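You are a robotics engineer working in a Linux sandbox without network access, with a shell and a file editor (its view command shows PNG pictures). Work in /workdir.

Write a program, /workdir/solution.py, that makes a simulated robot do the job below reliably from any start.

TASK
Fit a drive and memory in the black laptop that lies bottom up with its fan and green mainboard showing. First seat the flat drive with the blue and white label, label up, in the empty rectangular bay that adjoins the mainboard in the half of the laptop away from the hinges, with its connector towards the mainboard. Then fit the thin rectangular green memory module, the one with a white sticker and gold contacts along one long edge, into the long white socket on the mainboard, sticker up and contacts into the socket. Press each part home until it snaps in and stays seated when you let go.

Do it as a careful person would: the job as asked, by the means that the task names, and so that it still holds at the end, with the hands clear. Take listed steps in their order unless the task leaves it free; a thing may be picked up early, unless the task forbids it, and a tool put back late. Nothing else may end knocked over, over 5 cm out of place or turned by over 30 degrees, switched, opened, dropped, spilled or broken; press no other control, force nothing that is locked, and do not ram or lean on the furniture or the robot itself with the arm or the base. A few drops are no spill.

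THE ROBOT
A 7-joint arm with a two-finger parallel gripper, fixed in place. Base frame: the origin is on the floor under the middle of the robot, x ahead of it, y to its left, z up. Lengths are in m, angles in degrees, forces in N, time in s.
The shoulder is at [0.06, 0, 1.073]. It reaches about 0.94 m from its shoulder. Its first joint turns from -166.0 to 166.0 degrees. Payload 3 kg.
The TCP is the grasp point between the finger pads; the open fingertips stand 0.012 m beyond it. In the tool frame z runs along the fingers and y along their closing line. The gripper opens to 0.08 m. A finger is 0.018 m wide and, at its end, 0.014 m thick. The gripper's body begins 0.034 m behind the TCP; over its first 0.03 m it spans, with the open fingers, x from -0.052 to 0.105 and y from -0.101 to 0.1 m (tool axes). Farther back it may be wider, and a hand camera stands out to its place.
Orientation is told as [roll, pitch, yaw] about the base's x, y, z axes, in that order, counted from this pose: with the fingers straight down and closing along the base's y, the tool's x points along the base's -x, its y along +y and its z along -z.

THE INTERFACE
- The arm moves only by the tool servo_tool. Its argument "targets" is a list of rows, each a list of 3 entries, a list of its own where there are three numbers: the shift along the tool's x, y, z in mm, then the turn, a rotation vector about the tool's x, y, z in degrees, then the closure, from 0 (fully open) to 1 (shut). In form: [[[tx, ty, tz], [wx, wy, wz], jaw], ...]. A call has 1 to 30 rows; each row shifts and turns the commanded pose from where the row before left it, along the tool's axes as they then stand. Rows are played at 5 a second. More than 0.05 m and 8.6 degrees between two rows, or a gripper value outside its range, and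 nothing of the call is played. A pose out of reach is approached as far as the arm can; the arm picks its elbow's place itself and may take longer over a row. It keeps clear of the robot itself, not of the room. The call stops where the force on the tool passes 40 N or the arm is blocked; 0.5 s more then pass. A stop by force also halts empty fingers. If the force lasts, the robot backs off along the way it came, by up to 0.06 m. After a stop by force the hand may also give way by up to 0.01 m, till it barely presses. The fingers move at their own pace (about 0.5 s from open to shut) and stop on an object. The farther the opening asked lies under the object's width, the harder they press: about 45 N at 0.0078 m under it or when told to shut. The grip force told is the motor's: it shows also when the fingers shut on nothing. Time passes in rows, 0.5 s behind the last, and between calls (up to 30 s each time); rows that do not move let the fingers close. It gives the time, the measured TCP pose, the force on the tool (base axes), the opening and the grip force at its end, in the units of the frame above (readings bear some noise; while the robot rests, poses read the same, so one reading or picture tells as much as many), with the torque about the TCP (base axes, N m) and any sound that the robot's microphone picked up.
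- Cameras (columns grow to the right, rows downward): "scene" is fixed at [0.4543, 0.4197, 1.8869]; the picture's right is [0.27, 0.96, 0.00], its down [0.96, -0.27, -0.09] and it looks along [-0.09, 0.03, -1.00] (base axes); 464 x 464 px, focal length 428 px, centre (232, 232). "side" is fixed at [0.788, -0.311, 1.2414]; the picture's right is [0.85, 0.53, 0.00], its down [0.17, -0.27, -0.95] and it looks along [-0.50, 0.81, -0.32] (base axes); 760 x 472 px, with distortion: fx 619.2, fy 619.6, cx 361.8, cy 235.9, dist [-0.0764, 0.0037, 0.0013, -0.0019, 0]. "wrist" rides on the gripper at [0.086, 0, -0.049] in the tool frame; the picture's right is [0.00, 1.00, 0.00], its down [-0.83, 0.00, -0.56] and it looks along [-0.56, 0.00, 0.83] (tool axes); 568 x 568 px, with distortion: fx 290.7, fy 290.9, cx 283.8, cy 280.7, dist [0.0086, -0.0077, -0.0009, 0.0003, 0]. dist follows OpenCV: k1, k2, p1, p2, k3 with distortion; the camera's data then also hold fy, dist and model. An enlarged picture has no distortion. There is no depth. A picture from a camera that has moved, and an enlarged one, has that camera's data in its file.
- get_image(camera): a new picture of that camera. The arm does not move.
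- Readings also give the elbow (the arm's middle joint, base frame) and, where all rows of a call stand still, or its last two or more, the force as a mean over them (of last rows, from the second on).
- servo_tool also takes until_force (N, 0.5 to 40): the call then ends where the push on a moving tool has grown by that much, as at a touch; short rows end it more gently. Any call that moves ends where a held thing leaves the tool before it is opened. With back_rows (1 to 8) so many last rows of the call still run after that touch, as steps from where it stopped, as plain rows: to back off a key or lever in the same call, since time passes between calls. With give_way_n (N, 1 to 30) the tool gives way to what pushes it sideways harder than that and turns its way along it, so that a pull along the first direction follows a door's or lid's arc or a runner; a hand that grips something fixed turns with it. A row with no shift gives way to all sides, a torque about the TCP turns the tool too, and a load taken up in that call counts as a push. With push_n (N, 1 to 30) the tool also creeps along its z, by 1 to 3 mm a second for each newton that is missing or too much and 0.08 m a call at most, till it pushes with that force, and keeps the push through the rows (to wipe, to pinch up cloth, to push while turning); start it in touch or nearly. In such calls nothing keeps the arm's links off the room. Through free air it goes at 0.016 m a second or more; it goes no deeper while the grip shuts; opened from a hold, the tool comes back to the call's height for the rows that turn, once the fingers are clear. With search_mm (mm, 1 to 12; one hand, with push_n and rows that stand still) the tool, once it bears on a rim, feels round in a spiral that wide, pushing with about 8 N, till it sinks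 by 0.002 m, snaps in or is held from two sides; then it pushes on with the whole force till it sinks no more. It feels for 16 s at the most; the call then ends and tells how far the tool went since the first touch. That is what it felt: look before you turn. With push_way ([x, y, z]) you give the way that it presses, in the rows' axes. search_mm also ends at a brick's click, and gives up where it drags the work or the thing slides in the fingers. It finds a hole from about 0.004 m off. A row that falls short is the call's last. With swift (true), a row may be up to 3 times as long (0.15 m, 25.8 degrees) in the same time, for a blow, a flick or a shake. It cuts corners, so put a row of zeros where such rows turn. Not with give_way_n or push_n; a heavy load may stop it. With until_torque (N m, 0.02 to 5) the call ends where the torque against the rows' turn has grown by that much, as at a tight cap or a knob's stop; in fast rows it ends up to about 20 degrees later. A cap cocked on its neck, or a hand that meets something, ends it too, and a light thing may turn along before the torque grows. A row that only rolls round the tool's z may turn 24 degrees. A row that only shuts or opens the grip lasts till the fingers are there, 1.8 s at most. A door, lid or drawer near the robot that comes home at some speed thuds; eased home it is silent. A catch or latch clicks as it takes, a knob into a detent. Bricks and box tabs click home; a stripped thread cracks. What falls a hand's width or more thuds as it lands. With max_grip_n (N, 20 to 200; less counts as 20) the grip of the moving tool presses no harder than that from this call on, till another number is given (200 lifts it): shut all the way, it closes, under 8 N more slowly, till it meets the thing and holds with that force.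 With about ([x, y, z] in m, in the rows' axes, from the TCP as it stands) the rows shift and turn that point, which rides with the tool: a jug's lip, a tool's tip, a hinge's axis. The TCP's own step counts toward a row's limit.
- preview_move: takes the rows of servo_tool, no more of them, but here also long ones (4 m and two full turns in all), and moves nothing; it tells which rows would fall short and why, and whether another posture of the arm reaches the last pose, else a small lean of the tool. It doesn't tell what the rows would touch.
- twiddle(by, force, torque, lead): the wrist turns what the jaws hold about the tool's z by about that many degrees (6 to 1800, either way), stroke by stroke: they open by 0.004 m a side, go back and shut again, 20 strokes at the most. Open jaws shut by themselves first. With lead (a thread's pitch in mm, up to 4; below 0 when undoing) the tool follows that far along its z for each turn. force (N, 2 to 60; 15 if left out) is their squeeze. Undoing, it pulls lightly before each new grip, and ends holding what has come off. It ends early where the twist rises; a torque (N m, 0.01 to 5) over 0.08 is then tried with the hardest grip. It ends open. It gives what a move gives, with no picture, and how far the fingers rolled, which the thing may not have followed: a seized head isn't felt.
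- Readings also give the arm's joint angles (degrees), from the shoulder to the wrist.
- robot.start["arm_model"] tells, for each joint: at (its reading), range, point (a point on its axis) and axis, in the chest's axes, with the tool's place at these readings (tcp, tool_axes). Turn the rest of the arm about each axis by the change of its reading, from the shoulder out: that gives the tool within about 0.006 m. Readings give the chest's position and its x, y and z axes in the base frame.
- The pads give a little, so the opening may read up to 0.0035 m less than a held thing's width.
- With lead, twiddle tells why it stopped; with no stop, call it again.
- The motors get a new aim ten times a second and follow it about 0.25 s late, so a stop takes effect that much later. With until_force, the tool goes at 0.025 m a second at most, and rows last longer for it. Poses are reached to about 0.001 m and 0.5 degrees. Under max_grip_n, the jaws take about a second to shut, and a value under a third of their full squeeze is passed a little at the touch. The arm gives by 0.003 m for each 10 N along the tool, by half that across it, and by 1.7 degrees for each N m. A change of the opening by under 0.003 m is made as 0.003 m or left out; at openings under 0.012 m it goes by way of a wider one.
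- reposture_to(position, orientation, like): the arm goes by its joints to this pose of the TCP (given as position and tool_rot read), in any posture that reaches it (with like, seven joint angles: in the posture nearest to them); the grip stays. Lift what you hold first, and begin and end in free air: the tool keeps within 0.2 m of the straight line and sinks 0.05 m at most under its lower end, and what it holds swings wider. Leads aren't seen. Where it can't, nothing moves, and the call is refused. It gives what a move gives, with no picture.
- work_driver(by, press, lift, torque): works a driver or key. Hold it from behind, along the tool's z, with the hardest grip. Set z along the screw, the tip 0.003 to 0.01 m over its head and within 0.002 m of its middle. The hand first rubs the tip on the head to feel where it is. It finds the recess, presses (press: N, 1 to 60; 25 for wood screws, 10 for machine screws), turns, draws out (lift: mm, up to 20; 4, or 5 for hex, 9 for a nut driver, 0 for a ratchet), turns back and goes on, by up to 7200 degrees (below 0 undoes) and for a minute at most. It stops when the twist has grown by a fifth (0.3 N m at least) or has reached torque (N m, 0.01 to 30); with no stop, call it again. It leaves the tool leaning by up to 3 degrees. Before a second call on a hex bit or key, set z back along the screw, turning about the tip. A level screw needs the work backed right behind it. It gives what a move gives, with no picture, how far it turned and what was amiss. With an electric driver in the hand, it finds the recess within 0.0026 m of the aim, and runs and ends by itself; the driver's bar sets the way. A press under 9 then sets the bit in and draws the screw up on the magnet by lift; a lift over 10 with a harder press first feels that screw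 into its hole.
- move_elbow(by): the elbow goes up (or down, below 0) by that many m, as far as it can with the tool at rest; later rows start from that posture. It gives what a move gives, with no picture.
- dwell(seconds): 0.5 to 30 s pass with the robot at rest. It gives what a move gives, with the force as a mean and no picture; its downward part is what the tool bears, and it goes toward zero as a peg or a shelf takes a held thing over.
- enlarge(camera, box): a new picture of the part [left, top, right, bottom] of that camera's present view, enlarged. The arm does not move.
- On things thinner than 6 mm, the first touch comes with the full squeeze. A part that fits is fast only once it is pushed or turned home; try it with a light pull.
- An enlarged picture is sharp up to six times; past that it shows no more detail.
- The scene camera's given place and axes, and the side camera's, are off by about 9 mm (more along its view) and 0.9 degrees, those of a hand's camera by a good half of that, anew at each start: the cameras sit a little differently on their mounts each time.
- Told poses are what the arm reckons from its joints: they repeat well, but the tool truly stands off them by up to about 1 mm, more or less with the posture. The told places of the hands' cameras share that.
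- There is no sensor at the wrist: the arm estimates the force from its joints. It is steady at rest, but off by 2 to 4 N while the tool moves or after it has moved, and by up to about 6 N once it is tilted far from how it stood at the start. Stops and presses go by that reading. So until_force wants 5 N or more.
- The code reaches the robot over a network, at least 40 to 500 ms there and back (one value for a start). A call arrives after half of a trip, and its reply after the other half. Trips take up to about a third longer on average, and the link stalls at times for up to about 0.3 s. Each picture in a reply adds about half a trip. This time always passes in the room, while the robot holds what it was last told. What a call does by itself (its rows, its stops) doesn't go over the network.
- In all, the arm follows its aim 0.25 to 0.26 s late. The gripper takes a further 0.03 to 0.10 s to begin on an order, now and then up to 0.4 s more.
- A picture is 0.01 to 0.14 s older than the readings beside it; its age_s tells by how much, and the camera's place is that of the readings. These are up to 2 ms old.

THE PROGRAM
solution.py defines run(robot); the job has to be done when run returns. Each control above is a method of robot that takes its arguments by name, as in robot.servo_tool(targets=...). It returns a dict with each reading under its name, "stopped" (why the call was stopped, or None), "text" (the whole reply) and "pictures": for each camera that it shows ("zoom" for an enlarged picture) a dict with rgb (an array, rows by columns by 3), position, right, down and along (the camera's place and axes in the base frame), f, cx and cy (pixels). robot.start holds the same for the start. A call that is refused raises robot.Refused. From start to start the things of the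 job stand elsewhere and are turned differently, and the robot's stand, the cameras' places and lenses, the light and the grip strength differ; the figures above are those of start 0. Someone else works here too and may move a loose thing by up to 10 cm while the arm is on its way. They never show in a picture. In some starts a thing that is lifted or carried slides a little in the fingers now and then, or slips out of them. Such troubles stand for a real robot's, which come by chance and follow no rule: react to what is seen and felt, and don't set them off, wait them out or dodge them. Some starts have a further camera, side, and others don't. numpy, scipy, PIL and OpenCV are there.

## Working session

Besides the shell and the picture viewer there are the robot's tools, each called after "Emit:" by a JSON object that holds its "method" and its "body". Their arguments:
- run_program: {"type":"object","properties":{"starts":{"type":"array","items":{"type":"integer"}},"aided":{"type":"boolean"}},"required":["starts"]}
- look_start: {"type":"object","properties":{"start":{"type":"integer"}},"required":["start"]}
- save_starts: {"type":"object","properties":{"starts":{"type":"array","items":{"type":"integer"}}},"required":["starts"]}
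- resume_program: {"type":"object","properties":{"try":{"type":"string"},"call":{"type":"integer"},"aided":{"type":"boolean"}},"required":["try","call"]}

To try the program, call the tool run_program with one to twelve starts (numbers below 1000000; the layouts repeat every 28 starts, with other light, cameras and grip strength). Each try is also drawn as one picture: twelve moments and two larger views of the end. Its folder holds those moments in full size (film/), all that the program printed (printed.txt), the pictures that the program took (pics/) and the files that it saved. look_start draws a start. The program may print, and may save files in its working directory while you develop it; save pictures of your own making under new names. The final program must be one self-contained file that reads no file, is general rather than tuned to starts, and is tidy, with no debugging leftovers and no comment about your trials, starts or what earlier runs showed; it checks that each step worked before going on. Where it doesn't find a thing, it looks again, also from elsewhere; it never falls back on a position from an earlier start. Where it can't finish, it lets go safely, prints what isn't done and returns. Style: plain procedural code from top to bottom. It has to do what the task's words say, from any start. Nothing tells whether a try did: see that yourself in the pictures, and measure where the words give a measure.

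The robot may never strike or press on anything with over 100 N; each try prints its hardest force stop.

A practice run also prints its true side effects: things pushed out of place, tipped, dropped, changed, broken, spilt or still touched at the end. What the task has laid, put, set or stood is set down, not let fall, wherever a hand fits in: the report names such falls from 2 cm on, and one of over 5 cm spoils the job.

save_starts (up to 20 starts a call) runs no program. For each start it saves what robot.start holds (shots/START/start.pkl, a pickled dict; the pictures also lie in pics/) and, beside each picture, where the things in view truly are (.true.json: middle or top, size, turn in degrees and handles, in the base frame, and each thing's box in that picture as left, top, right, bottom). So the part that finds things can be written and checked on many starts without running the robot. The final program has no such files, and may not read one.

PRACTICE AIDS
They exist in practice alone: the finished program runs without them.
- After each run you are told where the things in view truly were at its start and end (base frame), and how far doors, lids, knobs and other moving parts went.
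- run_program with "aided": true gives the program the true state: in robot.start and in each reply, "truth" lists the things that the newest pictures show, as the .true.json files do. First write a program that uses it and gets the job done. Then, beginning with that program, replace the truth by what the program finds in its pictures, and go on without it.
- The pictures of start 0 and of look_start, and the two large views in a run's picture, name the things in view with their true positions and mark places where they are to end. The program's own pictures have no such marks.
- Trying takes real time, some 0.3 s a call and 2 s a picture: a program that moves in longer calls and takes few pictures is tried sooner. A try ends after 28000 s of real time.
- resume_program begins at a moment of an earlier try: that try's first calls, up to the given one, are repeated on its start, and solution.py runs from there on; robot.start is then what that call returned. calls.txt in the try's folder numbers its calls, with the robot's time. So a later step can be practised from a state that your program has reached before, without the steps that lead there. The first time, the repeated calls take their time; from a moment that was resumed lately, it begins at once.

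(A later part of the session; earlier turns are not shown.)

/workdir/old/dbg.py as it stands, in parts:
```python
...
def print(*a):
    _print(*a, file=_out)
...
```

Emit:
{"method": "run_program", "body": {"starts": [130,131,132,133,134,135,136,137,138,139,140,141]}}

```text
start 130: the program ran to its end; ended at 178 s after 99 calls; force stops 0; side effects: none; picture: runs/038_start130/film.png
truly, at the start (base frame, m): opened laptop middle [0.475, 0.477, 0.814], turned 30.0 degrees; clock battery middle [0.307, 0.44, 0.819], turned 30.0 degrees; 8 GB memory module middle [0.283, 0.354, 0.801], turned -45.0 degrees; clock battery lead middle [0.325, 0.465, 0.818]; cooling fan middle [0.395, 0.393, 0.814], turned to -0.0 degrees (shut 0.0, open 360.0); 480 GB drive middle [0.113, 0.566, 0.803], turned -45.0 degrees; laptop lid middle [0.471, 0.484, 0.803], turned to -0.0 degrees (shut 0.0, open 135.0); usb board middle [0.302, 0.692, 0.803], turned 174.0 degrees; black aerial lead middle [0.561, 0.526, 0.811]; grey aerial lead middle [0.56, 0.532, 0.811]; wireless card middle [0.608, 0.328, 0.801], turned -33.0 degrees
truly, at the end (base frame, m): opened laptop middle [0.475, 0.477, 0.814], turned 30.0 degrees; 480 GB drive middle [0.529, 0.531, 0.815], turned 30.0 degrees; grey aerial lead middle [0.56, 0.532, 0.811]; black aerial lead middle [0.561, 0.526, 0.811]; laptop lid middle [0.471, 0.484, 0.803], turned to -0.0 degrees (shut 0.0, open 135.0); 8 GB memory module middle [0.419, 0.501, 0.816], turned 30.0 degrees; cooling fan middle [0.395, 0.393, 0.814], turned to -0.0 degrees (shut 0.0, open 360.0); wireless card middle [0.608, 0.328, 0.801], turned -33.0 degrees; wide mainboard plug middle [0.745, 0.682, 0.801], turned -29.0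 degrees; clock battery middle [0.307, 0.44, 0.819], turned 30.0 degrees; power jack board middle [0.438, 0.774, 0.803], turned -113.0 degrees; brown cloth-wrapped lead middle [0.8, 0.639, 0.802]; black power lead middle [0.791, 0.67, 0.802]; usb board middle [0.302, 0.692, 0.803], turned 174.0 degrees; small jack board plug middle [0.832, 0.594, 0.801], turned -45.0 degrees; wide usb board plug middle [0.852, 0.591, 0.801], turned -43.0 degrees
truly, parts that move: cooling fan turns from 0 (shut) to 360 (open) degrees: -0 at the start, -0 to -0 on the way, -0 at the end; laptop lid turns from 0 (shut) to 135 (open) degrees: -0 at the start, -0 to -0 on the way, -0 at the end; right top drawer slides from 0 (shut) to 340 (open) mm: 0 at the start, 0 to 0 on the way, 0 at the end
Done: the drive and the memory module have snapped in and stay seated.

start 131: the program ran to its end; ended at 185 s after 94 calls; force stops 0; side effects: none; picture: runs/038_start131/film.png
truly, at the start (base frame, m): opened laptop middle [0.637, 0.514, 0.814], turned -147.0 degrees; 480 GB drive middle [0.219, 0.601, 0.803], turned -45.0 degrees; 8 GB memory module middle [0.389, 0.389, 0.801], turned -45.0 degrees
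truly, at the end (base frame, m): opened laptop middle [0.637, 0.514, 0.814], turned -147.0 degrees; 480 GB drive middle [0.585, 0.457, 0.815], turned -147.0 degrees; black aerial lead middle [0.554, 0.461, 0.811]; grey aerial lead middle [0.555, 0.455, 0.811]; laptop lid middle [0.642, 0.507, 0.803], turned to -0.0 degrees (shut 0.0, open 135.0); 8 GB memory module middle [0.694, 0.492, 0.816], turned -147.0 degrees; wireless card middle [0.714, 0.363, 0.801], turned -33.0 degrees; cooling fan middle [0.713, 0.602, 0.814], turned to -0.0 degrees (shut 0.0, open 360.0); clock battery plug middle [0.783, 0.517, 0.816], turned -147.0 degrees; clock battery lead middle [0.786, 0.533, 0.818]; clock battery middle [0.803, 0.559, 0.819], turned -147.0 degrees; red tester screwdriver middle [0.876, 0.398, 0.811], turned -78.0 degrees; usb board middle [0.409, 0.728, 0.803], turned 174.0 degrees; power jack board middle [0.545, 0.81, 0.803], turned -113.0 degrees; wide mainboard plug middle [0.851, 0.717, 0.801], turned -29.0 degrees; brown cloth-wrapped lead middle [0.906, 0.674, 0.802]
truly, parts that move: laptop lid turns from 0 (shut) to 135 (open) degrees: -0 at the start, -0 to -0 on the way, -0 at the end; cooling fan turns from 0 (shut) to 360 (open) degrees: -0 at the start, -0 to -0 on the way, -0 at the end; middle top drawer slides from 0 (shut) to 340 (open) mm: 0 at the start, 0 to 0 on the way, 0 at the end; right top drawer slides from 0 (shut) to 340 (open) mm: 0 at the start, 0 to 0 on the way, 0 at the end
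Done: the drive and the memory module have snapped in and stay seated.

start 132: the program ran to its end; ended at 231 s after 115 calls; force stops 0; side effects: none; picture: runs/038_start132/film.png
truly, at the start (base frame, m): opened laptop middle [0.603, 0.548, 0.814], turned 116.0 degrees; 8 GB memory module middle [0.389, 0.389, 0.801], turned -45.0 degrees; 480 GB drive middle [0.219, 0.601, 0.803], turned -45.0 degrees
truly, at the end (base frame, m): opened laptop middle [0.603, 0.549, 0.814], turned 116.0 degrees; 480 GB drive middle [0.553, 0.607, 0.815], turned 116.0 degrees; grey aerial lead middle [0.554, 0.638, 0.811]; black aerial lead middle [0.56, 0.638, 0.811]; laptop lid middle [0.595, 0.545, 0.803], turned to -0.0 degrees (shut 0.0, open 135.0); 8 GB memory module middle [0.574, 0.495, 0.816], turned 116.0 degrees; cooling fan middle [0.681, 0.463, 0.814], turned to -0.0 degrees (shut 0.0, open 360.0); small screw middle [0.464, 0.771, 0.802], turned 85.0 degrees; usb board middle [0.408, 0.728, 0.803], turned 174.0 degrees; power jack board middle [0.544, 0.81, 0.803], turned -113.0 degrees; clock battery middle [0.627, 0.379, 0.819], turned 116.0 degrees; small screw middle [0.443, 0.854, 0.802], turned 125.0 degrees; small screw middle [0.398, 0.841, 0.802], turned 15.0 degrees; wireless card middle [0.714, 0.364, 0.801], turned -33.0 degrees; small screw middle [0.399, 0.859, 0.802], turned 95.0 degrees; small mainboard plug middle [0.822, 0.726, 0.801], turned -13.0 degrees
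truly, parts that move: laptop lid turns from 0 (shut) to 135 (open) degrees: -0 at the start, -0 to -0 on the way, -0 at the end; cooling fan turns from 0 (shut) to 360 (open) degrees: -0 at the start, -0 to -0 on the way, -0 at the end; middle top drawer slides from 0 (shut) to 340 (open) mm: 0 at the start, 0 to 0 on the way, 0 at the end; right top drawer slides from 0 (shut) to 340 (open) mm: 0 at the start, 0 to 0 on the way, 0 at the end
Done: the drive and the memory module have snapped in and stay seated.

start 133: the program ran to its end; ended at 202 s after 97 calls; force stops 0; side effects: none; picture: runs/038_start133/film.png
truly, at the start (base frame, m): opened laptop middle [0.585, 0.52, 0.814], turned -102.0 degrees; 480 GB drive middle [0.148, 0.53, 0.803], turned -45.0 degrees
truly, at the end (base frame, m): opened laptop middle [0.585, 0.521, 0.814], turned -101.0 degrees; 480 GB drive middle [0.59, 0.445, 0.815], turned -101.0 degrees; grey aerial lead middle [0.57, 0.421, 0.811]; black aerial lead middle [0.565, 0.424, 0.811]; laptop lid middle [0.593, 0.52, 0.803], turned to -0.0 degrees (shut 0.0, open 135.0); 8 GB memory module middle [0.64, 0.547, 0.816], turned -101.0 degrees; wireless card middle [0.643, 0.293, 0.801], turned -33.0 degrees; cooling fan middle [0.575, 0.637, 0.814], turned to 0.0 degrees (shut 0.0, open 360.0); clock battery plug middle [0.684, 0.628, 0.816], turned -101.0 degrees; clock battery lead middle [0.675, 0.642, 0.818]; clock battery middle [0.669, 0.672, 0.819], turned -101.0 degrees; small mainboard plug middle [0.752, 0.655, 0.801], turned -13.0 degrees; wide mainboard plug middle [0.78, 0.647, 0.801], turned -29.0 degrees; red tester screwdriver middle [0.805, 0.327, 0.811], turned -78.0 degrees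; brown cloth-wrapped lead middle [0.835, 0.603, 0.802]; small jack board plug middle [0.867, 0.558, 0.801], turned -45.0 degrees
truly, parts that move: cooling fan turns from 0 (shut) to 360 (open) degrees: -0 at the start, -0 to -0 on the way, 0 at the end; laptop lid turns from 0 (shut) to 135 (open) degrees: -0 at the start, -0 to -0 on the way, -0 at the end; old laptop lid turns from 0 (shut) to 130 (open) degrees: -0 at the start, -0 to -0 on the way, -0 at the end; right top drawer slides from 0 (shut) to 340 (open) mm: 0 at the start, 0 to 0 on the way, 0 at the end
Done: the drive and the memory module have snapped in and stay seated.

start 134: the program ran to its end; ended at 210 s after 112 calls; force stops 0; side effects: none; picture: runs/038_start134/film.png
truly, at the start (base frame, m): opened laptop middle [0.518, 0.49, 0.814], turned 119.0 degrees; clock battery middle [0.553, 0.322, 0.819], turned 119.0 degrees; 8 GB memory module middle [0.353, 0.354, 0.801], turned -45.0 degrees; clock battery lead middle [0.528, 0.34, 0.818]; cooling fan middle [0.601, 0.409, 0.814], turned to -0.0 degrees (shut 0.0, open 360.0); wireless card middle [0.679, 0.328, 0.801], turned -33.0 degrees
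truly, at the end (base frame, m): opened laptop middle [0.518, 0.49, 0.814], turned 119.0 degrees; 480 GB drive middle [0.464, 0.545, 0.815], turned 119.0 degrees; black aerial lead middle [0.47, 0.577, 0.811]; grey aerial lead middle [0.464, 0.576, 0.811]; laptop lid middle [0.511, 0.486, 0.803], turned to -0.0 degrees (shut 0.0, open 135.0); 8 GB memory module middle [0.493, 0.435, 0.816], turned 119.0 degrees; usb board middle [0.373, 0.692, 0.803], turned 174.0 degrees; small screw middle [0.429, 0.736, 0.802], turned 85.0 degrees; cooling fan middle [0.601, 0.409, 0.814], turned to 0.0 degrees (shut 0.0, open 360.0); power jack board middle [0.509, 0.774, 0.803], turned -113.0 degrees; small screw middle [0.409, 0.792, 0.802], turned 155.0 degrees; clock battery middle [0.553, 0.322, 0.819], turned 119.0 degrees; small screw middle [0.408, 0.818, 0.802], turned 125.0 degrees; small screw middle [0.363, 0.806, 0.802], turned 15.0 degrees; small screw middle [0.363, 0.824, 0.802], turned 95.0 degrees; small screw middle [0.33, 0.83, 0.802], turned 65.0 degrees
truly, parts that move: cooling fan turns from 0 (shut) to 360 (open) degrees: -0 at the start, -0 to -0 on the way, 0 at the end; laptop lid turns from 0 (shut) to 135 (open) degrees: -0 at the start, -0 to -0 on the way, -0 at the end; right top drawer slides from 0 (shut) to 340 (open) mm: 0 at the start, 0 to 0 on the way, 0 at the end
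Done: the drive and the memory module have snapped in and stay seated.

start 135: the program ran to its end; ended at 224 s after 118 calls; force stops 0; side effects: none; picture: runs/038_start135/film.png
truly, at the start (base frame, m): opened laptop middle [0.494, 0.473, 0.814], turned -41.0 degrees; 8 GB memory module middle [0.318, 0.318, 0.801], turned -45.0 degrees; wireless card middle [0.643, 0.293, 0.801], turned -33.0 degrees; black aerial lead middle [0.568, 0.408, 0.811]; grey aerial lead middle [0.574, 0.41, 0.811]; laptop lid middle [0.5, 0.48, 0.803], turned to -0.0 degrees (shut 0.0, open 135.0); cooling fan middle [0.389, 0.522, 0.814], turned to -0.0 degrees (shut 0.0, open 360.0)
truly, at the end (base frame, m): opened laptop middle [0.494, 0.474, 0.814], turned -41.0 degrees; 480 GB drive middle [0.563, 0.44, 0.815], turned -42.0 degrees; grey aerial lead middle [0.573, 0.411, 0.811]; black aerial lead middle [0.568, 0.408, 0.811]; laptop lid middle [0.5, 0.48, 0.803], turned to -0.0 degrees (shut 0.0, open 135.0); 8 GB memory module middle [0.499, 0.534, 0.816], turned -41.0 degrees; wireless card middle [0.643, 0.293, 0.801], turned -33.0 degrees; clock battery plug middle [0.451, 0.613, 0.816], turned -41.0 degrees; cooling fan middle [0.388, 0.523, 0.814], turned to 0.0 degrees (shut 0.0, open 360.0); clock battery lead middle [0.434, 0.612, 0.818]; clock battery middle [0.406, 0.621, 0.819], turned -41.0 degrees; wide mainboard plug middle [0.78, 0.647, 0.801], turned -29.0 degrees; red tester screwdriver middle [0.805, 0.327, 0.811], turned -78.0 degrees; brown cloth-wrapped lead middle [0.835, 0.603, 0.802]; small jack board plug middle [0.867, 0.558, 0.801], turned -45.0 degrees; black power lead middle [0.827, 0.635, 0.802]
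truly, parts that move: laptop lid turns from 0 (shut) to 135 (open) degrees: -0 at the start, -0 to -0 on the way, -0 at the end; cooling fan turns from 0 (shut) to 360 (open) degrees: -0 at the start, -0 to -0 on the way, 0 at the end; middle top drawer slides from 0 (shut) to 340 (open) mm: 0 at the start, 0 to 0 on the way, 0 at the end; right top drawer slides from 0 (shut) to 340 (open) mm: 0 at the start, 0 to 0 on the way, 0 at the end
Done: the drive and the memory module have snapped in and stay seated.

start 136: the program ran to its end; ended at 193 s after 85 calls; force stops 0; side effects: none; picture: runs/038_start136/film.png
truly, at the start (base frame, m): opened laptop middle [0.537, 0.457, 0.814], turned -129.0 degrees; 8 GB memory module middle [0.389, 0.318, 0.801], turned -45.0 degrees; grey aerial lead middle [0.478, 0.375, 0.811]; black aerial lead middle [0.475, 0.38, 0.811]; wireless card middle [0.714, 0.293, 0.801], turned -33.0 degrees
truly, at the end (base frame, m): opened laptop middle [0.537, 0.456, 0.814], turned -129.0 degrees; 480 GB drive middle [0.506, 0.386, 0.815], turned -129.0 degrees; black aerial lead middle [0.475, 0.38, 0.811]; grey aerial lead middle [0.477, 0.374, 0.811]; laptop lid middle [0.544, 0.451, 0.803], turned to -0.0 degrees (shut 0.0, open 135.0); 8 GB memory module middle [0.598, 0.453, 0.816], turned -129.0 degrees; cooling fan middle [0.582, 0.564, 0.814], turned to 0.0 degrees (shut 0.0, open 360.0); clock battery middle [0.681, 0.551, 0.819], turned -129.0 degrees; wireless card middle [0.714, 0.293, 0.801], turned -33.0 degrees; usb board middle [0.409, 0.657, 0.803], turned 174.0 degrees; small screw middle [0.465, 0.7, 0.802], turned 85.0 degrees; power jack board middle [0.545, 0.739, 0.803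], turned -113.0 degrees; red tester screwdriver middle [0.876, 0.327, 0.811], turned -78.0 degrees; small mainboard plug middle [0.823, 0.655, 0.801], turned -13.0 degrees; wide mainboard plug middle [0.851, 0.647, 0.801], turned -29.0 degrees
truly, parts that move: laptop lid turns from 0 (shut) to 135 (open) degrees: -0 at the start, -0 to -0 on the way, -0 at the end; cooling fan turns from 0 (shut) to 360 (open) degrees: -0 at the start, -0 to -0 on the way, 0 at the end; right top drawer slides from 0 (shut) to 340 (open) mm: 0 at the start, 0 to 0 on the way, 0 at the end
Done: the drive and the memory module have snapped in and stay seated.

start 137: the program ran to its end; ended at 250 s after 127 calls; force stops 0; side effects: none; picture: runs/038_start137/film.png
truly, at the start (base frame, m): opened laptop middle [0.542, 0.531, 0.814], turned 50.0 degrees; clock battery middle [0.397, 0.439, 0.819], turned 50.0 degrees; clock battery lead middle [0.406, 0.468, 0.818]; 8 GB memory module middle [0.354, 0.424, 0.801], turned -45.0 degrees; cooling fan middle [0.496, 0.424, 0.814], turned to -0.0 degrees (shut 0.0, open 360.0); laptop lid middle [0.536, 0.537, 0.803], turned to -0.0 degrees (shut 0.0, open 135.0); 480 GB drive middle [0.184, 0.636, 0.803], turned -45.0 degrees; black aerial lead middle [0.606, 0.607, 0.811]; grey aerial lead middle [0.604, 0.612, 0.811]
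truly, at the end (base frame, m): opened laptop middle [0.542, 0.531, 0.814], turned 50.0 degrees; 480 GB drive middle [0.574, 0.601, 0.815], turned 50.0 degrees; black aerial lead middle [0.606, 0.607, 0.811]; grey aerial lead middle [0.603, 0.612, 0.811]; laptop lid middle [0.535, 0.537, 0.803], turned to -0.0 degrees (shut 0.0, open 135.0); 8 GB memory module middle [0.481, 0.535, 0.816], turned 50.0 degrees; cooling fan middle [0.495, 0.425, 0.814], turned to -0.0 degrees (shut 0.0, open 360.0); clock battery middle [0.397, 0.439, 0.819], turned 50.0 degrees; wireless card middle [0.679, 0.399, 0.801], turned -33.0 degrees; small screw middle [0.429, 0.806, 0.802], turned 85.0 degrees; usb board middle [0.373, 0.763, 0.803], turned 174.0 degrees; power jack board middle [0.509, 0.845, 0.803], turned -113.0 degrees; wide mainboard plug middle [0.816, 0.753, 0.801], turned -29.0 degrees; brown cloth-wrapped lead middle [0.871, 0.709, 0.802]; red tester screwdriver middle [0.84, 0.433, 0.811], turned -78.0 degrees; black power lead middle [0.862, 0.741, 0.802]
truly, parts that move: cooling fan turns from 0 (shut) to 360 (open) degrees: -0 at the start, -0 to -0 on the way, -0 at the end; laptop lid turns from 0 (shut) to 135 (open) degrees: -0 at the start, -0 to -0 on the way, -0 at the end; middle top drawer slides from 0 (shut) to 340 (open) mm: 0 at the start, 0 to 0 on the way, 0 at the end; right top drawer slides from 0 (shut) to 340 (open) mm: 0 at the start, 0 to 0 on the way, 0 at the end
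Done: the drive and the memory module have snapped in and stay seated.

start 138: the program ran to its end; ended at 175 s after 91 calls; force stops 0; side effects: none; picture: runs/038_start138/film.png
truly, at the start (base frame, m): opened laptop middle [0.574, 0.47, 0.814], turned 56.0 degrees; 480 GB drive middle [0.184, 0.566, 0.803], turned -45.0 degrees; 8 GB memory module middle [0.354, 0.354, 0.801], turned -45.0 degrees; clock battery middle [0.44, 0.362, 0.819], turned 56.0 degrees
truly, at the end (base frame, m): opened laptop middle [0.574, 0.47, 0.814], turned 56.0 degrees; 480 GB drive middle [0.599, 0.543, 0.815], turned 56.0 degrees; grey aerial lead middle [0.626, 0.557, 0.811]; black aerial lead middle [0.629, 0.552, 0.811]; laptop lid middle [0.567, 0.475, 0.803], turned to -0.0 degrees (shut 0.0, open 135.0); 8 GB memory module middle [0.514, 0.467, 0.816], turned 57.0 degrees; cooling fan middle [0.54, 0.359, 0.814], turned to -0.0 degrees (shut 0.0, open 360.0); wireless card middle [0.679, 0.328, 0.801], turned -33.0 degrees; clock battery middle [0.44, 0.362, 0.819], turned 56.0 degrees; power jack board middle [0.509, 0.774, 0.803], turned -113.0 degrees; wide mainboard plug middle [0.816, 0.682, 0.801], turned -29.0 degrees; usb board middle [0.373, 0.692, 0.803], turned 174.0 degrees; brown cloth-wrapped lead middle [0.871, 0.638, 0.802]; black power lead middle [0.862, 0.67, 0.802]; small jack board plug middle [0.903, 0.593, 0.801], turned -45.0 degrees; wide usb board plug middle [0.923, 0.591, 0.801], turned -43.0 degrees
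truly, parts that move: laptop lid turns from 0 (shut) to 135 (open) degrees: -0 at the start, -0 to -0 on the way, -0 at the end; cooling fan turns from 0 (shut) to 360 (open) degrees: -0 at the start, -0 to -0 on the way, -0 at the end; middle top drawer slides from 0 (shut) to 340 (open) mm: 0 at the start, 0 to 0 on the way, 0 at the end; right top drawer slides from 0 (shut) to 340 (open) mm: 0 at the start, 0 to 0 on the way, 0 at the end
Done: the drive and the memory module have snapped in and stay seated.

start 139: the program ran to its end; ended at 191 s after 92 calls; force stops 0; side effects: none; picture: runs/038_start139/film.png
truly, at the start (base frame, m): opened laptop middle [0.604, 0.421, 0.814], turned 36.0 degrees; clock battery middle [0.441, 0.366, 0.819], turned 36.0 degrees; clock battery lead middle [0.456, 0.392, 0.818]; 480 GB drive middle [0.219, 0.53, 0.803], turned -45.0 degrees; 8 GB memory module middle [0.389, 0.318, 0.801], turned -45.0 degrees; cooling fan middle [0.534, 0.329, 0.814], turned to -0.0 degrees (shut 0.0, open 360.0); usb board middle [0.409, 0.657, 0.803], turned 174.0 degrees; laptop lid middle [0.599, 0.428, 0.803], turned to -0.0 degrees (shut 0.0, open 135.0); grey aerial lead middle [0.682, 0.486, 0.811]; black aerial lead middle [0.684, 0.48, 0.811]; power jack board middle [0.545, 0.739, 0.803], turned -113.0 degrees
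truly, at the end (base frame, m): opened laptop middle [0.604, 0.422, 0.814], turned 36.0 degrees; 480 GB drive middle [0.652, 0.482, 0.815], turned 37.0 degrees; grey aerial lead middle [0.682, 0.486, 0.811]; black aerial lead middle [0.684, 0.48, 0.811]; laptop lid middle [0.599, 0.429, 0.803], turned to -0.0 degrees (shut 0.0, open 135.0); 8 GB memory module middle [0.546, 0.44, 0.816], turned 37.0 degrees; cooling fan middle [0.534, 0.329, 0.814], turned to 0.0 degrees (shut 0.0, open 360.0); wireless card middle [0.714, 0.293, 0.801], turned -33.0 degrees; clock battery middle [0.441, 0.366, 0.819], turned 36.0 degrees; wide mainboard plug middle [0.851, 0.647, 0.801], turned -29.0 degrees; brown cloth-wrapped lead middle [0.906, 0.603, 0.802]; power jack board middle [0.545, 0.739, 0.803], turned -113.0 degrees; black power lead middle [0.898, 0.635, 0.802]; small jack board plug middle [0.938, 0.558, 0.801], turned -45.0 degrees; red tester screwdriver middle [0.876, 0.327, 0.811], turned -78.0 degrees; usb board middle [0.409, 0.657, 0.803], turned 174.0 degrees
truly, parts that move: cooling fan turns from 0 (shut) to 360 (open) degrees: -0 at the start, -0 to -0 on the way, 0 at the end; laptop lid turns from 0 (shut) to 135 (open) degrees: -0 at the start, -0 to -0 on the way, -0 at the end; right top drawer slides from 0 (shut) to 340 (open) mm: 0 at the start, 0 to 0 on the way, 0 at the end
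Done: the drive and the memory module have snapped in and stay seated.

start 140: the program ran to its end; ended at 177 s after 96 calls; force stops 0; side effects: none; picture: runs/038_start140/film.png
truly, at the start (base frame, m): opened laptop middle [0.578, 0.507, 0.814], turned -162.0 degrees; 480 GB drive middle [0.184, 0.566, 0.803], turned -45.0 degrees
truly, at the end (base frame, m): opened laptop middle [0.578, 0.507, 0.814], turned -162.0 degrees; 480 GB drive middle [0.514, 0.465, 0.815], turned -162.0 degrees; black aerial lead middle [0.484, 0.477, 0.811]; grey aerial lead middle [0.483, 0.471, 0.811]; laptop lid middle [0.581, 0.499, 0.803], turned to -0.0 degrees (shut 0.0, open 135.0); 8 GB memory module middle [0.628, 0.472, 0.816], turned -162.0 degrees; cooling fan middle [0.674, 0.573, 0.814], turned to 0.0 degrees (shut 0.0, open 360.0); clock battery plug middle [0.72, 0.473, 0.816], turned -162.0 degrees; clock battery lead middle [0.728, 0.488, 0.818]; clock battery middle [0.75, 0.508, 0.819], turned -162.0 degrees; wireless card middle [0.679, 0.328, 0.801], turned -33.0 degrees; usb board middle [0.373, 0.692, 0.803], turned 174.0 degrees; small screw middle [0.429, 0.735, 0.802], turned 85.0 degrees; power jack board middle [0.509, 0.774, 0.803], turned -113.0 degrees; red tester screwdriver middle [0.84, 0.363, 0.811], turned -78.0 degrees; middle top drawer middle [0.467, 0.658, 0.623], slid to 0.0 (shut 0.0, open 0.34)
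truly, parts that move: laptop lid turns from 0 (shut) to 135 (open) degrees: -0 at the start, -0 to -0 on the way, -0 at the end; cooling fan turns from 0 (shut) to 360 (open) degrees: -0 at the start, -0 to -0 on the way, 0 at the end; middle top drawer slides from 0 (shut) to 340 (open) mm: 0 at the start, 0 to 0 on the way, 0 at the end; right top drawer slides from 0 (shut) to 340 (open) mm: 0 at the start, 0 to 0 on the way, 0 at the end
Done: the drive and the memory module have snapped in and stay seated.

start 141: the program ran to its end; ended at 221 s after 114 calls; force stops 0; side effects: none; picture: runs/038_start141/film.png
truly, at the start (base frame, m): opened laptop middle [0.57, 0.585, 0.814], turned -148.0 degrees; 480 GB drive middle [0.148, 0.601, 0.803], turned -45.0 degrees; 8 GB memory module middle [0.318, 0.389, 0.801], turned -45.0 degrees
truly, at the end (base frame, m): opened laptop middle [0.57, 0.586, 0.814], turned -148.0 degrees; 480 GB drive middle [0.517, 0.529, 0.815], turned -148.0 degrees; black aerial lead middle [0.486, 0.534, 0.811]; grey aerial lead middle [0.487, 0.528, 0.811]; laptop lid middle [0.574, 0.578, 0.803], turned to -0.0 degrees (shut 0.0, open 135.0); 8 GB memory module middle [0.626, 0.563, 0.816], turned -148.0 degrees; cooling fan middle [0.647, 0.672, 0.814], turned to 0.0 degrees (shut 0.0, open 360.0); clock battery plug middle [0.715, 0.586, 0.816], turned -148.0 degrees; clock battery lead middle [0.719, 0.603, 0.818]; clock battery middle [0.737, 0.628, 0.819], turned -148.0 degrees; wireless card middle [0.643, 0.363, 0.801], turned -33.0 degrees; small screw middle [0.394, 0.771, 0.802], turned 85.0 degrees; power jack board middle [0.474, 0.81, 0.803], turned -113.0 degrees; usb board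 middle [0.338, 0.728, 0.803], turned 174.0 degrees; wide mainboard plug middle [0.78, 0.717, 0.801], turned -29.0 degrees; brown cloth-wrapped lead middle [0.836, 0.674, 0.802]
truly, parts that move: laptop lid turns from 0 (shut) to 135 (open) degrees: -0 at the start, -0 to -0 on the way, -0 at the end; cooling fan turns from 0 (shut) to 360 (open) degrees: -0 at the start, -0 to -0 on the way, 0 at the end; middle top drawer slides from 0 (shut) to 340 (open) mm: 0 at the start, 0 to 0 on the way, 0 at the end; right top drawer slides from 0 (shut) to 340 (open) mm: 0 at the start, 0 to 0 on the way, 0 at the end
Done: the drive and the memory module have snapped in and stay seated.
```

```bash
cd /workdir && python3 - <<'E'
import numpy as np
d={130:((.475,.477,30),(.529,.531,30),(.419,.501,30)),131:((.637,.514,-147),(.585,.457,-147),(.694,.492,-147)),132:((.603,.549,116),(.553,.607,116),(.574,.495,116)),
133:((.585,.521,-101),(.59,.445,-101),(.64,.547,-101)),134:((.518,.49,119),(.464,.545,119),(.493,.435,119)),135:((.494,.474,-41),(.563,.44,-42),(.499,.534,-41)),
136:((.537,.456,-129),(.506,.386,-129),(.598,.453,-129)),137:((.542,.531,50),(.574,.601,50),(.481,.535,50)),138:((.574,.47,56),(.599,.543,56),(.514,.467,57)),
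139:((.604,.422,36),(.652,.482,37),(.546,.44,37)),140:((.578,.507,-162),(.514,.465,-162),(.628,.472,-162)),141:((.57,.586,-148),(.517,.529,-148),(.626,.563,-148))}
for s,(l,a,b) in d.items():
    o=[]
    for p in (a,b):
        z=complex(p[0]-l[0],p[1]-l[1])*np.exp(-1j*np.radians(l[2]))*1000
        o.append(f"({z.real:6.1f},{z.imag:5.1f},{p[2]-l[2]:+d})")
    print(s,*o)
E
ls runs/038_start137; head -c 2500 runs/038_start137/calls.txt; echo; cat runs/038_start137/printed.txt | head -20
```

```text
130 (  73.8, 19.8,+0) ( -36.5, 48.8,+0)
131 (  74.7, 19.5,+0) ( -35.8, 49.5,+0)
132 (  74.0, 19.5,+0) ( -35.8, 49.7,+0)
133 (  73.6, 19.4,+0) ( -36.0, 49.0,+0)
134 (  74.3, 20.6,+0) ( -36.0, 48.5,+0)
135 (  74.4, 19.6,-1) ( -35.6, 48.6,+0)
136 (  73.9, 20.0,+0) ( -36.1, 49.3,+0)
137 (  74.2, 20.5,+0) ( -36.1, 49.3,+0)
138 (  74.5, 20.1,+0) ( -36.0, 48.1,+1)
139 (  74.1, 20.3,+1) ( -36.3, 48.7,+1)
140 (  73.8, 20.2,+0) ( -36.7, 48.7,+0)
141 (  75.2, 20.3,+0) ( -35.3, 49.2,+0)
calls.txt
film
film.png
pics
printed.txt
solution.py
1 8.8 s servo_tool
2 9.2 s enlarge
3 12.2 s servo_tool
4 12.4 s enlarge
5 17.9 s servo_tool
6 18.2 s enlarge
7 22.1 s servo_tool
8 22.3 s enlarge
9 28.0 s servo_tool
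10 28.2 s enlarge
11 32.6 s servo_tool
12 32.8 s enlarge
13 35.5 s servo_tool
14 35.8 s enlarge
15 37.8 s servo_tool
16 42.4 s servo_tool
17 44.5 s servo_tool
18 46.0 s servo_tool
19 47.6 s servo_tool
20 49.7 s servo_tool
21 54.8 s servo_tool
22 55.1 s enlarge
23 57.2 s servo_tool
24 57.4 s enlarge
25 59.0 s servo_tool
26 59.2 s enlarge
27 62.9 s servo_tool
28 65.0 s servo_tool
29 65.3 s enlarge
30 68.0 s servo_tool
31 69.3 s servo_tool
32 70.7 s servo_tool
33 72.2 s servo_tool
34 74.3 s servo_tool
35 80.7 s servo_tool
36 80.9 s enlarge
37 85.3 s servo_tool
38 87.0 s servo_tool
39 90.3 s servo_tool
40 92.2 s servo_tool
41 93.8 s servo_tool
42 95.3 s servo_tool
43 97.0 s servo_tool
44 98.5 s servo_tool
45 100.1 s servo_tool
46 101.6 s servo_tool
47 103.1 s servo_tool
48 105.4 s servo_tool
49 107.5 s servo_tool
50 107.8 s enlarge
51 111.3 s servo_tool
52 111.6 s enlarge
53 113.9 s servo_tool
54 114.1 s enlarge
55 116.4 s servo_tool
56 117.8 s servo_tool
57 121.3 s servo_tool
58 123.1 s servo_tool
59 124.5 s servo_tool
60 126.0 s servo_tool
61 128.1 s servo_tool
62 133.5 s servo_tool
63 133.7 s enlarge
64 135.8 s servo_tool
65 136.0 s enlarge
66 139.3 s servo_tool
67 139.5 s enlarge
68 142.8 s servo_tool
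69 144.8 s servo_tool
70 145.0 s enlarge
71 147.1 s servo_tool
72 148.5 s servo_tool
73 149.8 s servo_tool
74 151.1 s servo_tool
75 152.5 s servo_tool
76 153.8 s servo_tool
77 156.0 s servo_tool
78 158.5 s servo_tool
79 158.8 s enlarge
80 163.1 s servo_tool
81 164.8 s servo_tool
82 167.9 s servo_tool
83 169.9 s servo_tool
84 171.4 s servo_tool
85 172.9 s servo_tool
86 174.4 s servo_tool
87 176.0 s servo_tool
88 177.5 s servo_tool
89 179.2 s servo_tool
90 181.5 s servo_tool
91 183.7 s servo_tool
92 183.9 s enlarge
93 189.3 s servo_tool
94 189.5 s enlarge
95 191.8 s servo_tool
96 195.3 s servo_tool
97 196.9 s servo_tool
98 198.8 s servo_tool
99 200.5 s servo_tool
100 200.8 s enlarge
101 203.6 s servo_tool
102 203.8 s enlarge
103 208.0 s servo_tool
104 209.6 s servo_tool
105 209.8 s enlarge
106 211.4 s servo_tool
107 212.7 s servo_tool
108 214.8 s servo_tool
109 217.4 s servo_tool
110 217.6 s enlarge
111 222.0 s servo_tool
112 223.7 s servo_tool
113 226.8 s servo_tool
114 228.8 s servo_tool
115 230.3 s servo_tool
116 231.8 s servo_tool
117 233.4 s servo_tool
118 235.0 s servo_tool
119 236.5 s servo_
Done: the drive and the memory module have snapped in and stay seated.
```

View /workdir/runs/038_start137/film.png

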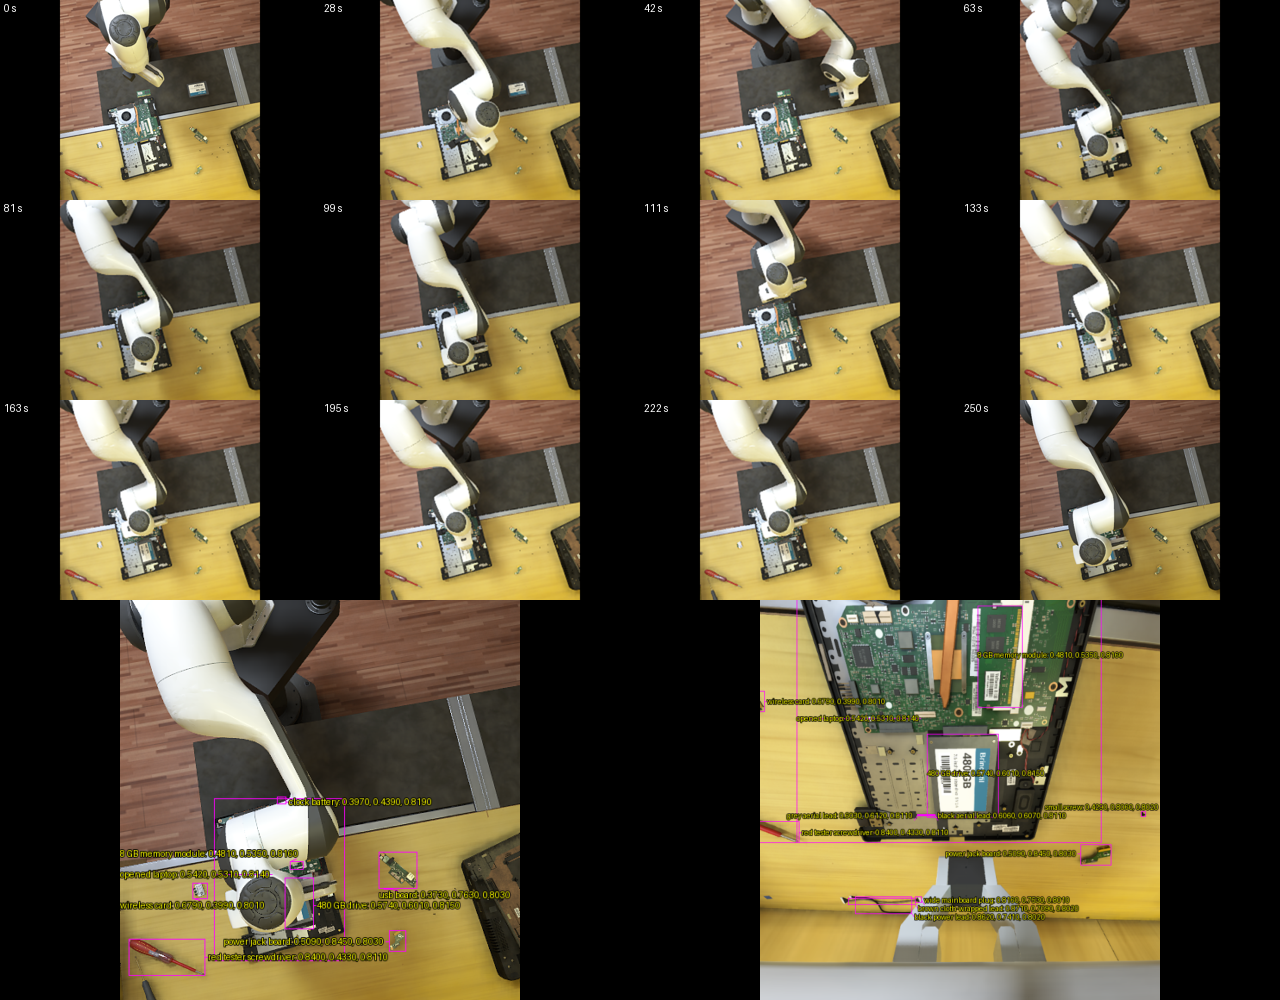

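```bash
cd /workdir && ls runs/038_start137/pics | head -50; python3 - <<'E'
import cv2,glob,numpy as np,os
for s in range(130,142):
    L=[l.split() for l in open(f'runs/038_start{s}/calls.txt')]
    print(s,''.join('E' if l[3]=='enlarge' else 'G' if l[3]=='get_image' else '.' for l in L if len(l)>3))
for s in (132,134,135,137,141):
    fs=sorted(f for f in glob.glob(f'runs/038_start{s}/pics/*.png') if 'zoom' in f)[5:]
    ims=[]
    for f in fs:
        im=cv2.resize(cv2.imread(f),(260,260),interpolation=cv2.INTER_AREA)
        cv2.putText(im,os.path.basename(f)[:3],(3,18),0,0.6,(0,255,255),2); ims.append(im)
    while len(ims)%6: ims.append(np.zeros_like(ims[0]))
    cv2.imwrite(f'sheet038_{s}.png',np.vstack([np.hstack(ims[i:i+6]) for i in range(0,len(ims),6)]))
E
```

```text
000_scene.json
000_scene.png
000_side.json
000_side.png
000_wrist.json
000_wrist.png
003_zoom.json
003_zoom.png
005_zoom.json
005_zoom.png
008_zoom.json
008_zoom.png
010_zoom.json
010_zoom.png
013_zoom.json
013_zoom.png
015_zoom.json
015_zoom.png
018_zoom.json
018_zoom.png
029_zoom.json
029_zoom.png
031_zoom.json
031_zoom.png
033_zoom.json
033_zoom.png
037_zoom.json
037_zoom.png
047_zoom.json
047_zoom.png
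065_zoom.json
065_zoom.png
068_zoom.json
068_zoom.png
070_zoom.json
070_zoom.png
082_zoom.json
082_zoom.png
084_zoom.json
084_zoom.png
086_zoom.json
086_zoom.png
090_zoom.json
090_zoom.png
100_zoom.json
100_zoom.png
116_zoom.json
116_zoom.png
118_zoom.json
118_zoom.png
130 .E.E.E.E.E.E.E........E.E.E..E........E..............E.E.E........E.E.E.E..E.......E...........E.E.
131 .E.E.E.E.E.E.E.......E.E..E........E..............E.E.E........E.E.E..E....E..............E.E.
132 .E.E.E.E.E.E.E........E.E..E......E............E.E.E........E.E..E....E.................E........E.............E.E.
133 .E.E.E.E.E.E.E........E.E.E..E........E..............E.E.E.......E.E.E..E.....E..............E.E.
134 .E.E.E.E.E.E.E...........E..E......E.E.E.E..E......E.............E.E.E.........E.E.E.E..E....E..............E.E.
135 .E.E.E.E.E.E.E........E.E.E..E......E............E.E.E.......E.E..E....E.................E..........E.............E.E.
136 .E.E.E.E.E.E.E.......E.E..E......E............E.E.E.......E.E..E....E............E.E.
137 .E.E.E.E.E.E.E.......E.E.E..E......E.............E.E.E........E.E.E..E........E............E.E.....E.E..E....E.............E.E.
138 .E.E.E.E.E.E.E........E.E.E..E.....E...........E.E.E........E.E..E........E............E.E.
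139 .E.E.E.E.E.E.E........E.E..E........E......E.E.E........E.E.E.E...E........E............E.E.
140 .E.E.E.E.E.E.E.......E.E.E.E..E........E.............E.E..E.......E.E..E......E.............E.E.
141 .E.E.E.E.E.E.E.......E.E..E........E.............E.E.E.......E.E.......E.E.........E.E.E..E....E..............E.E.
```

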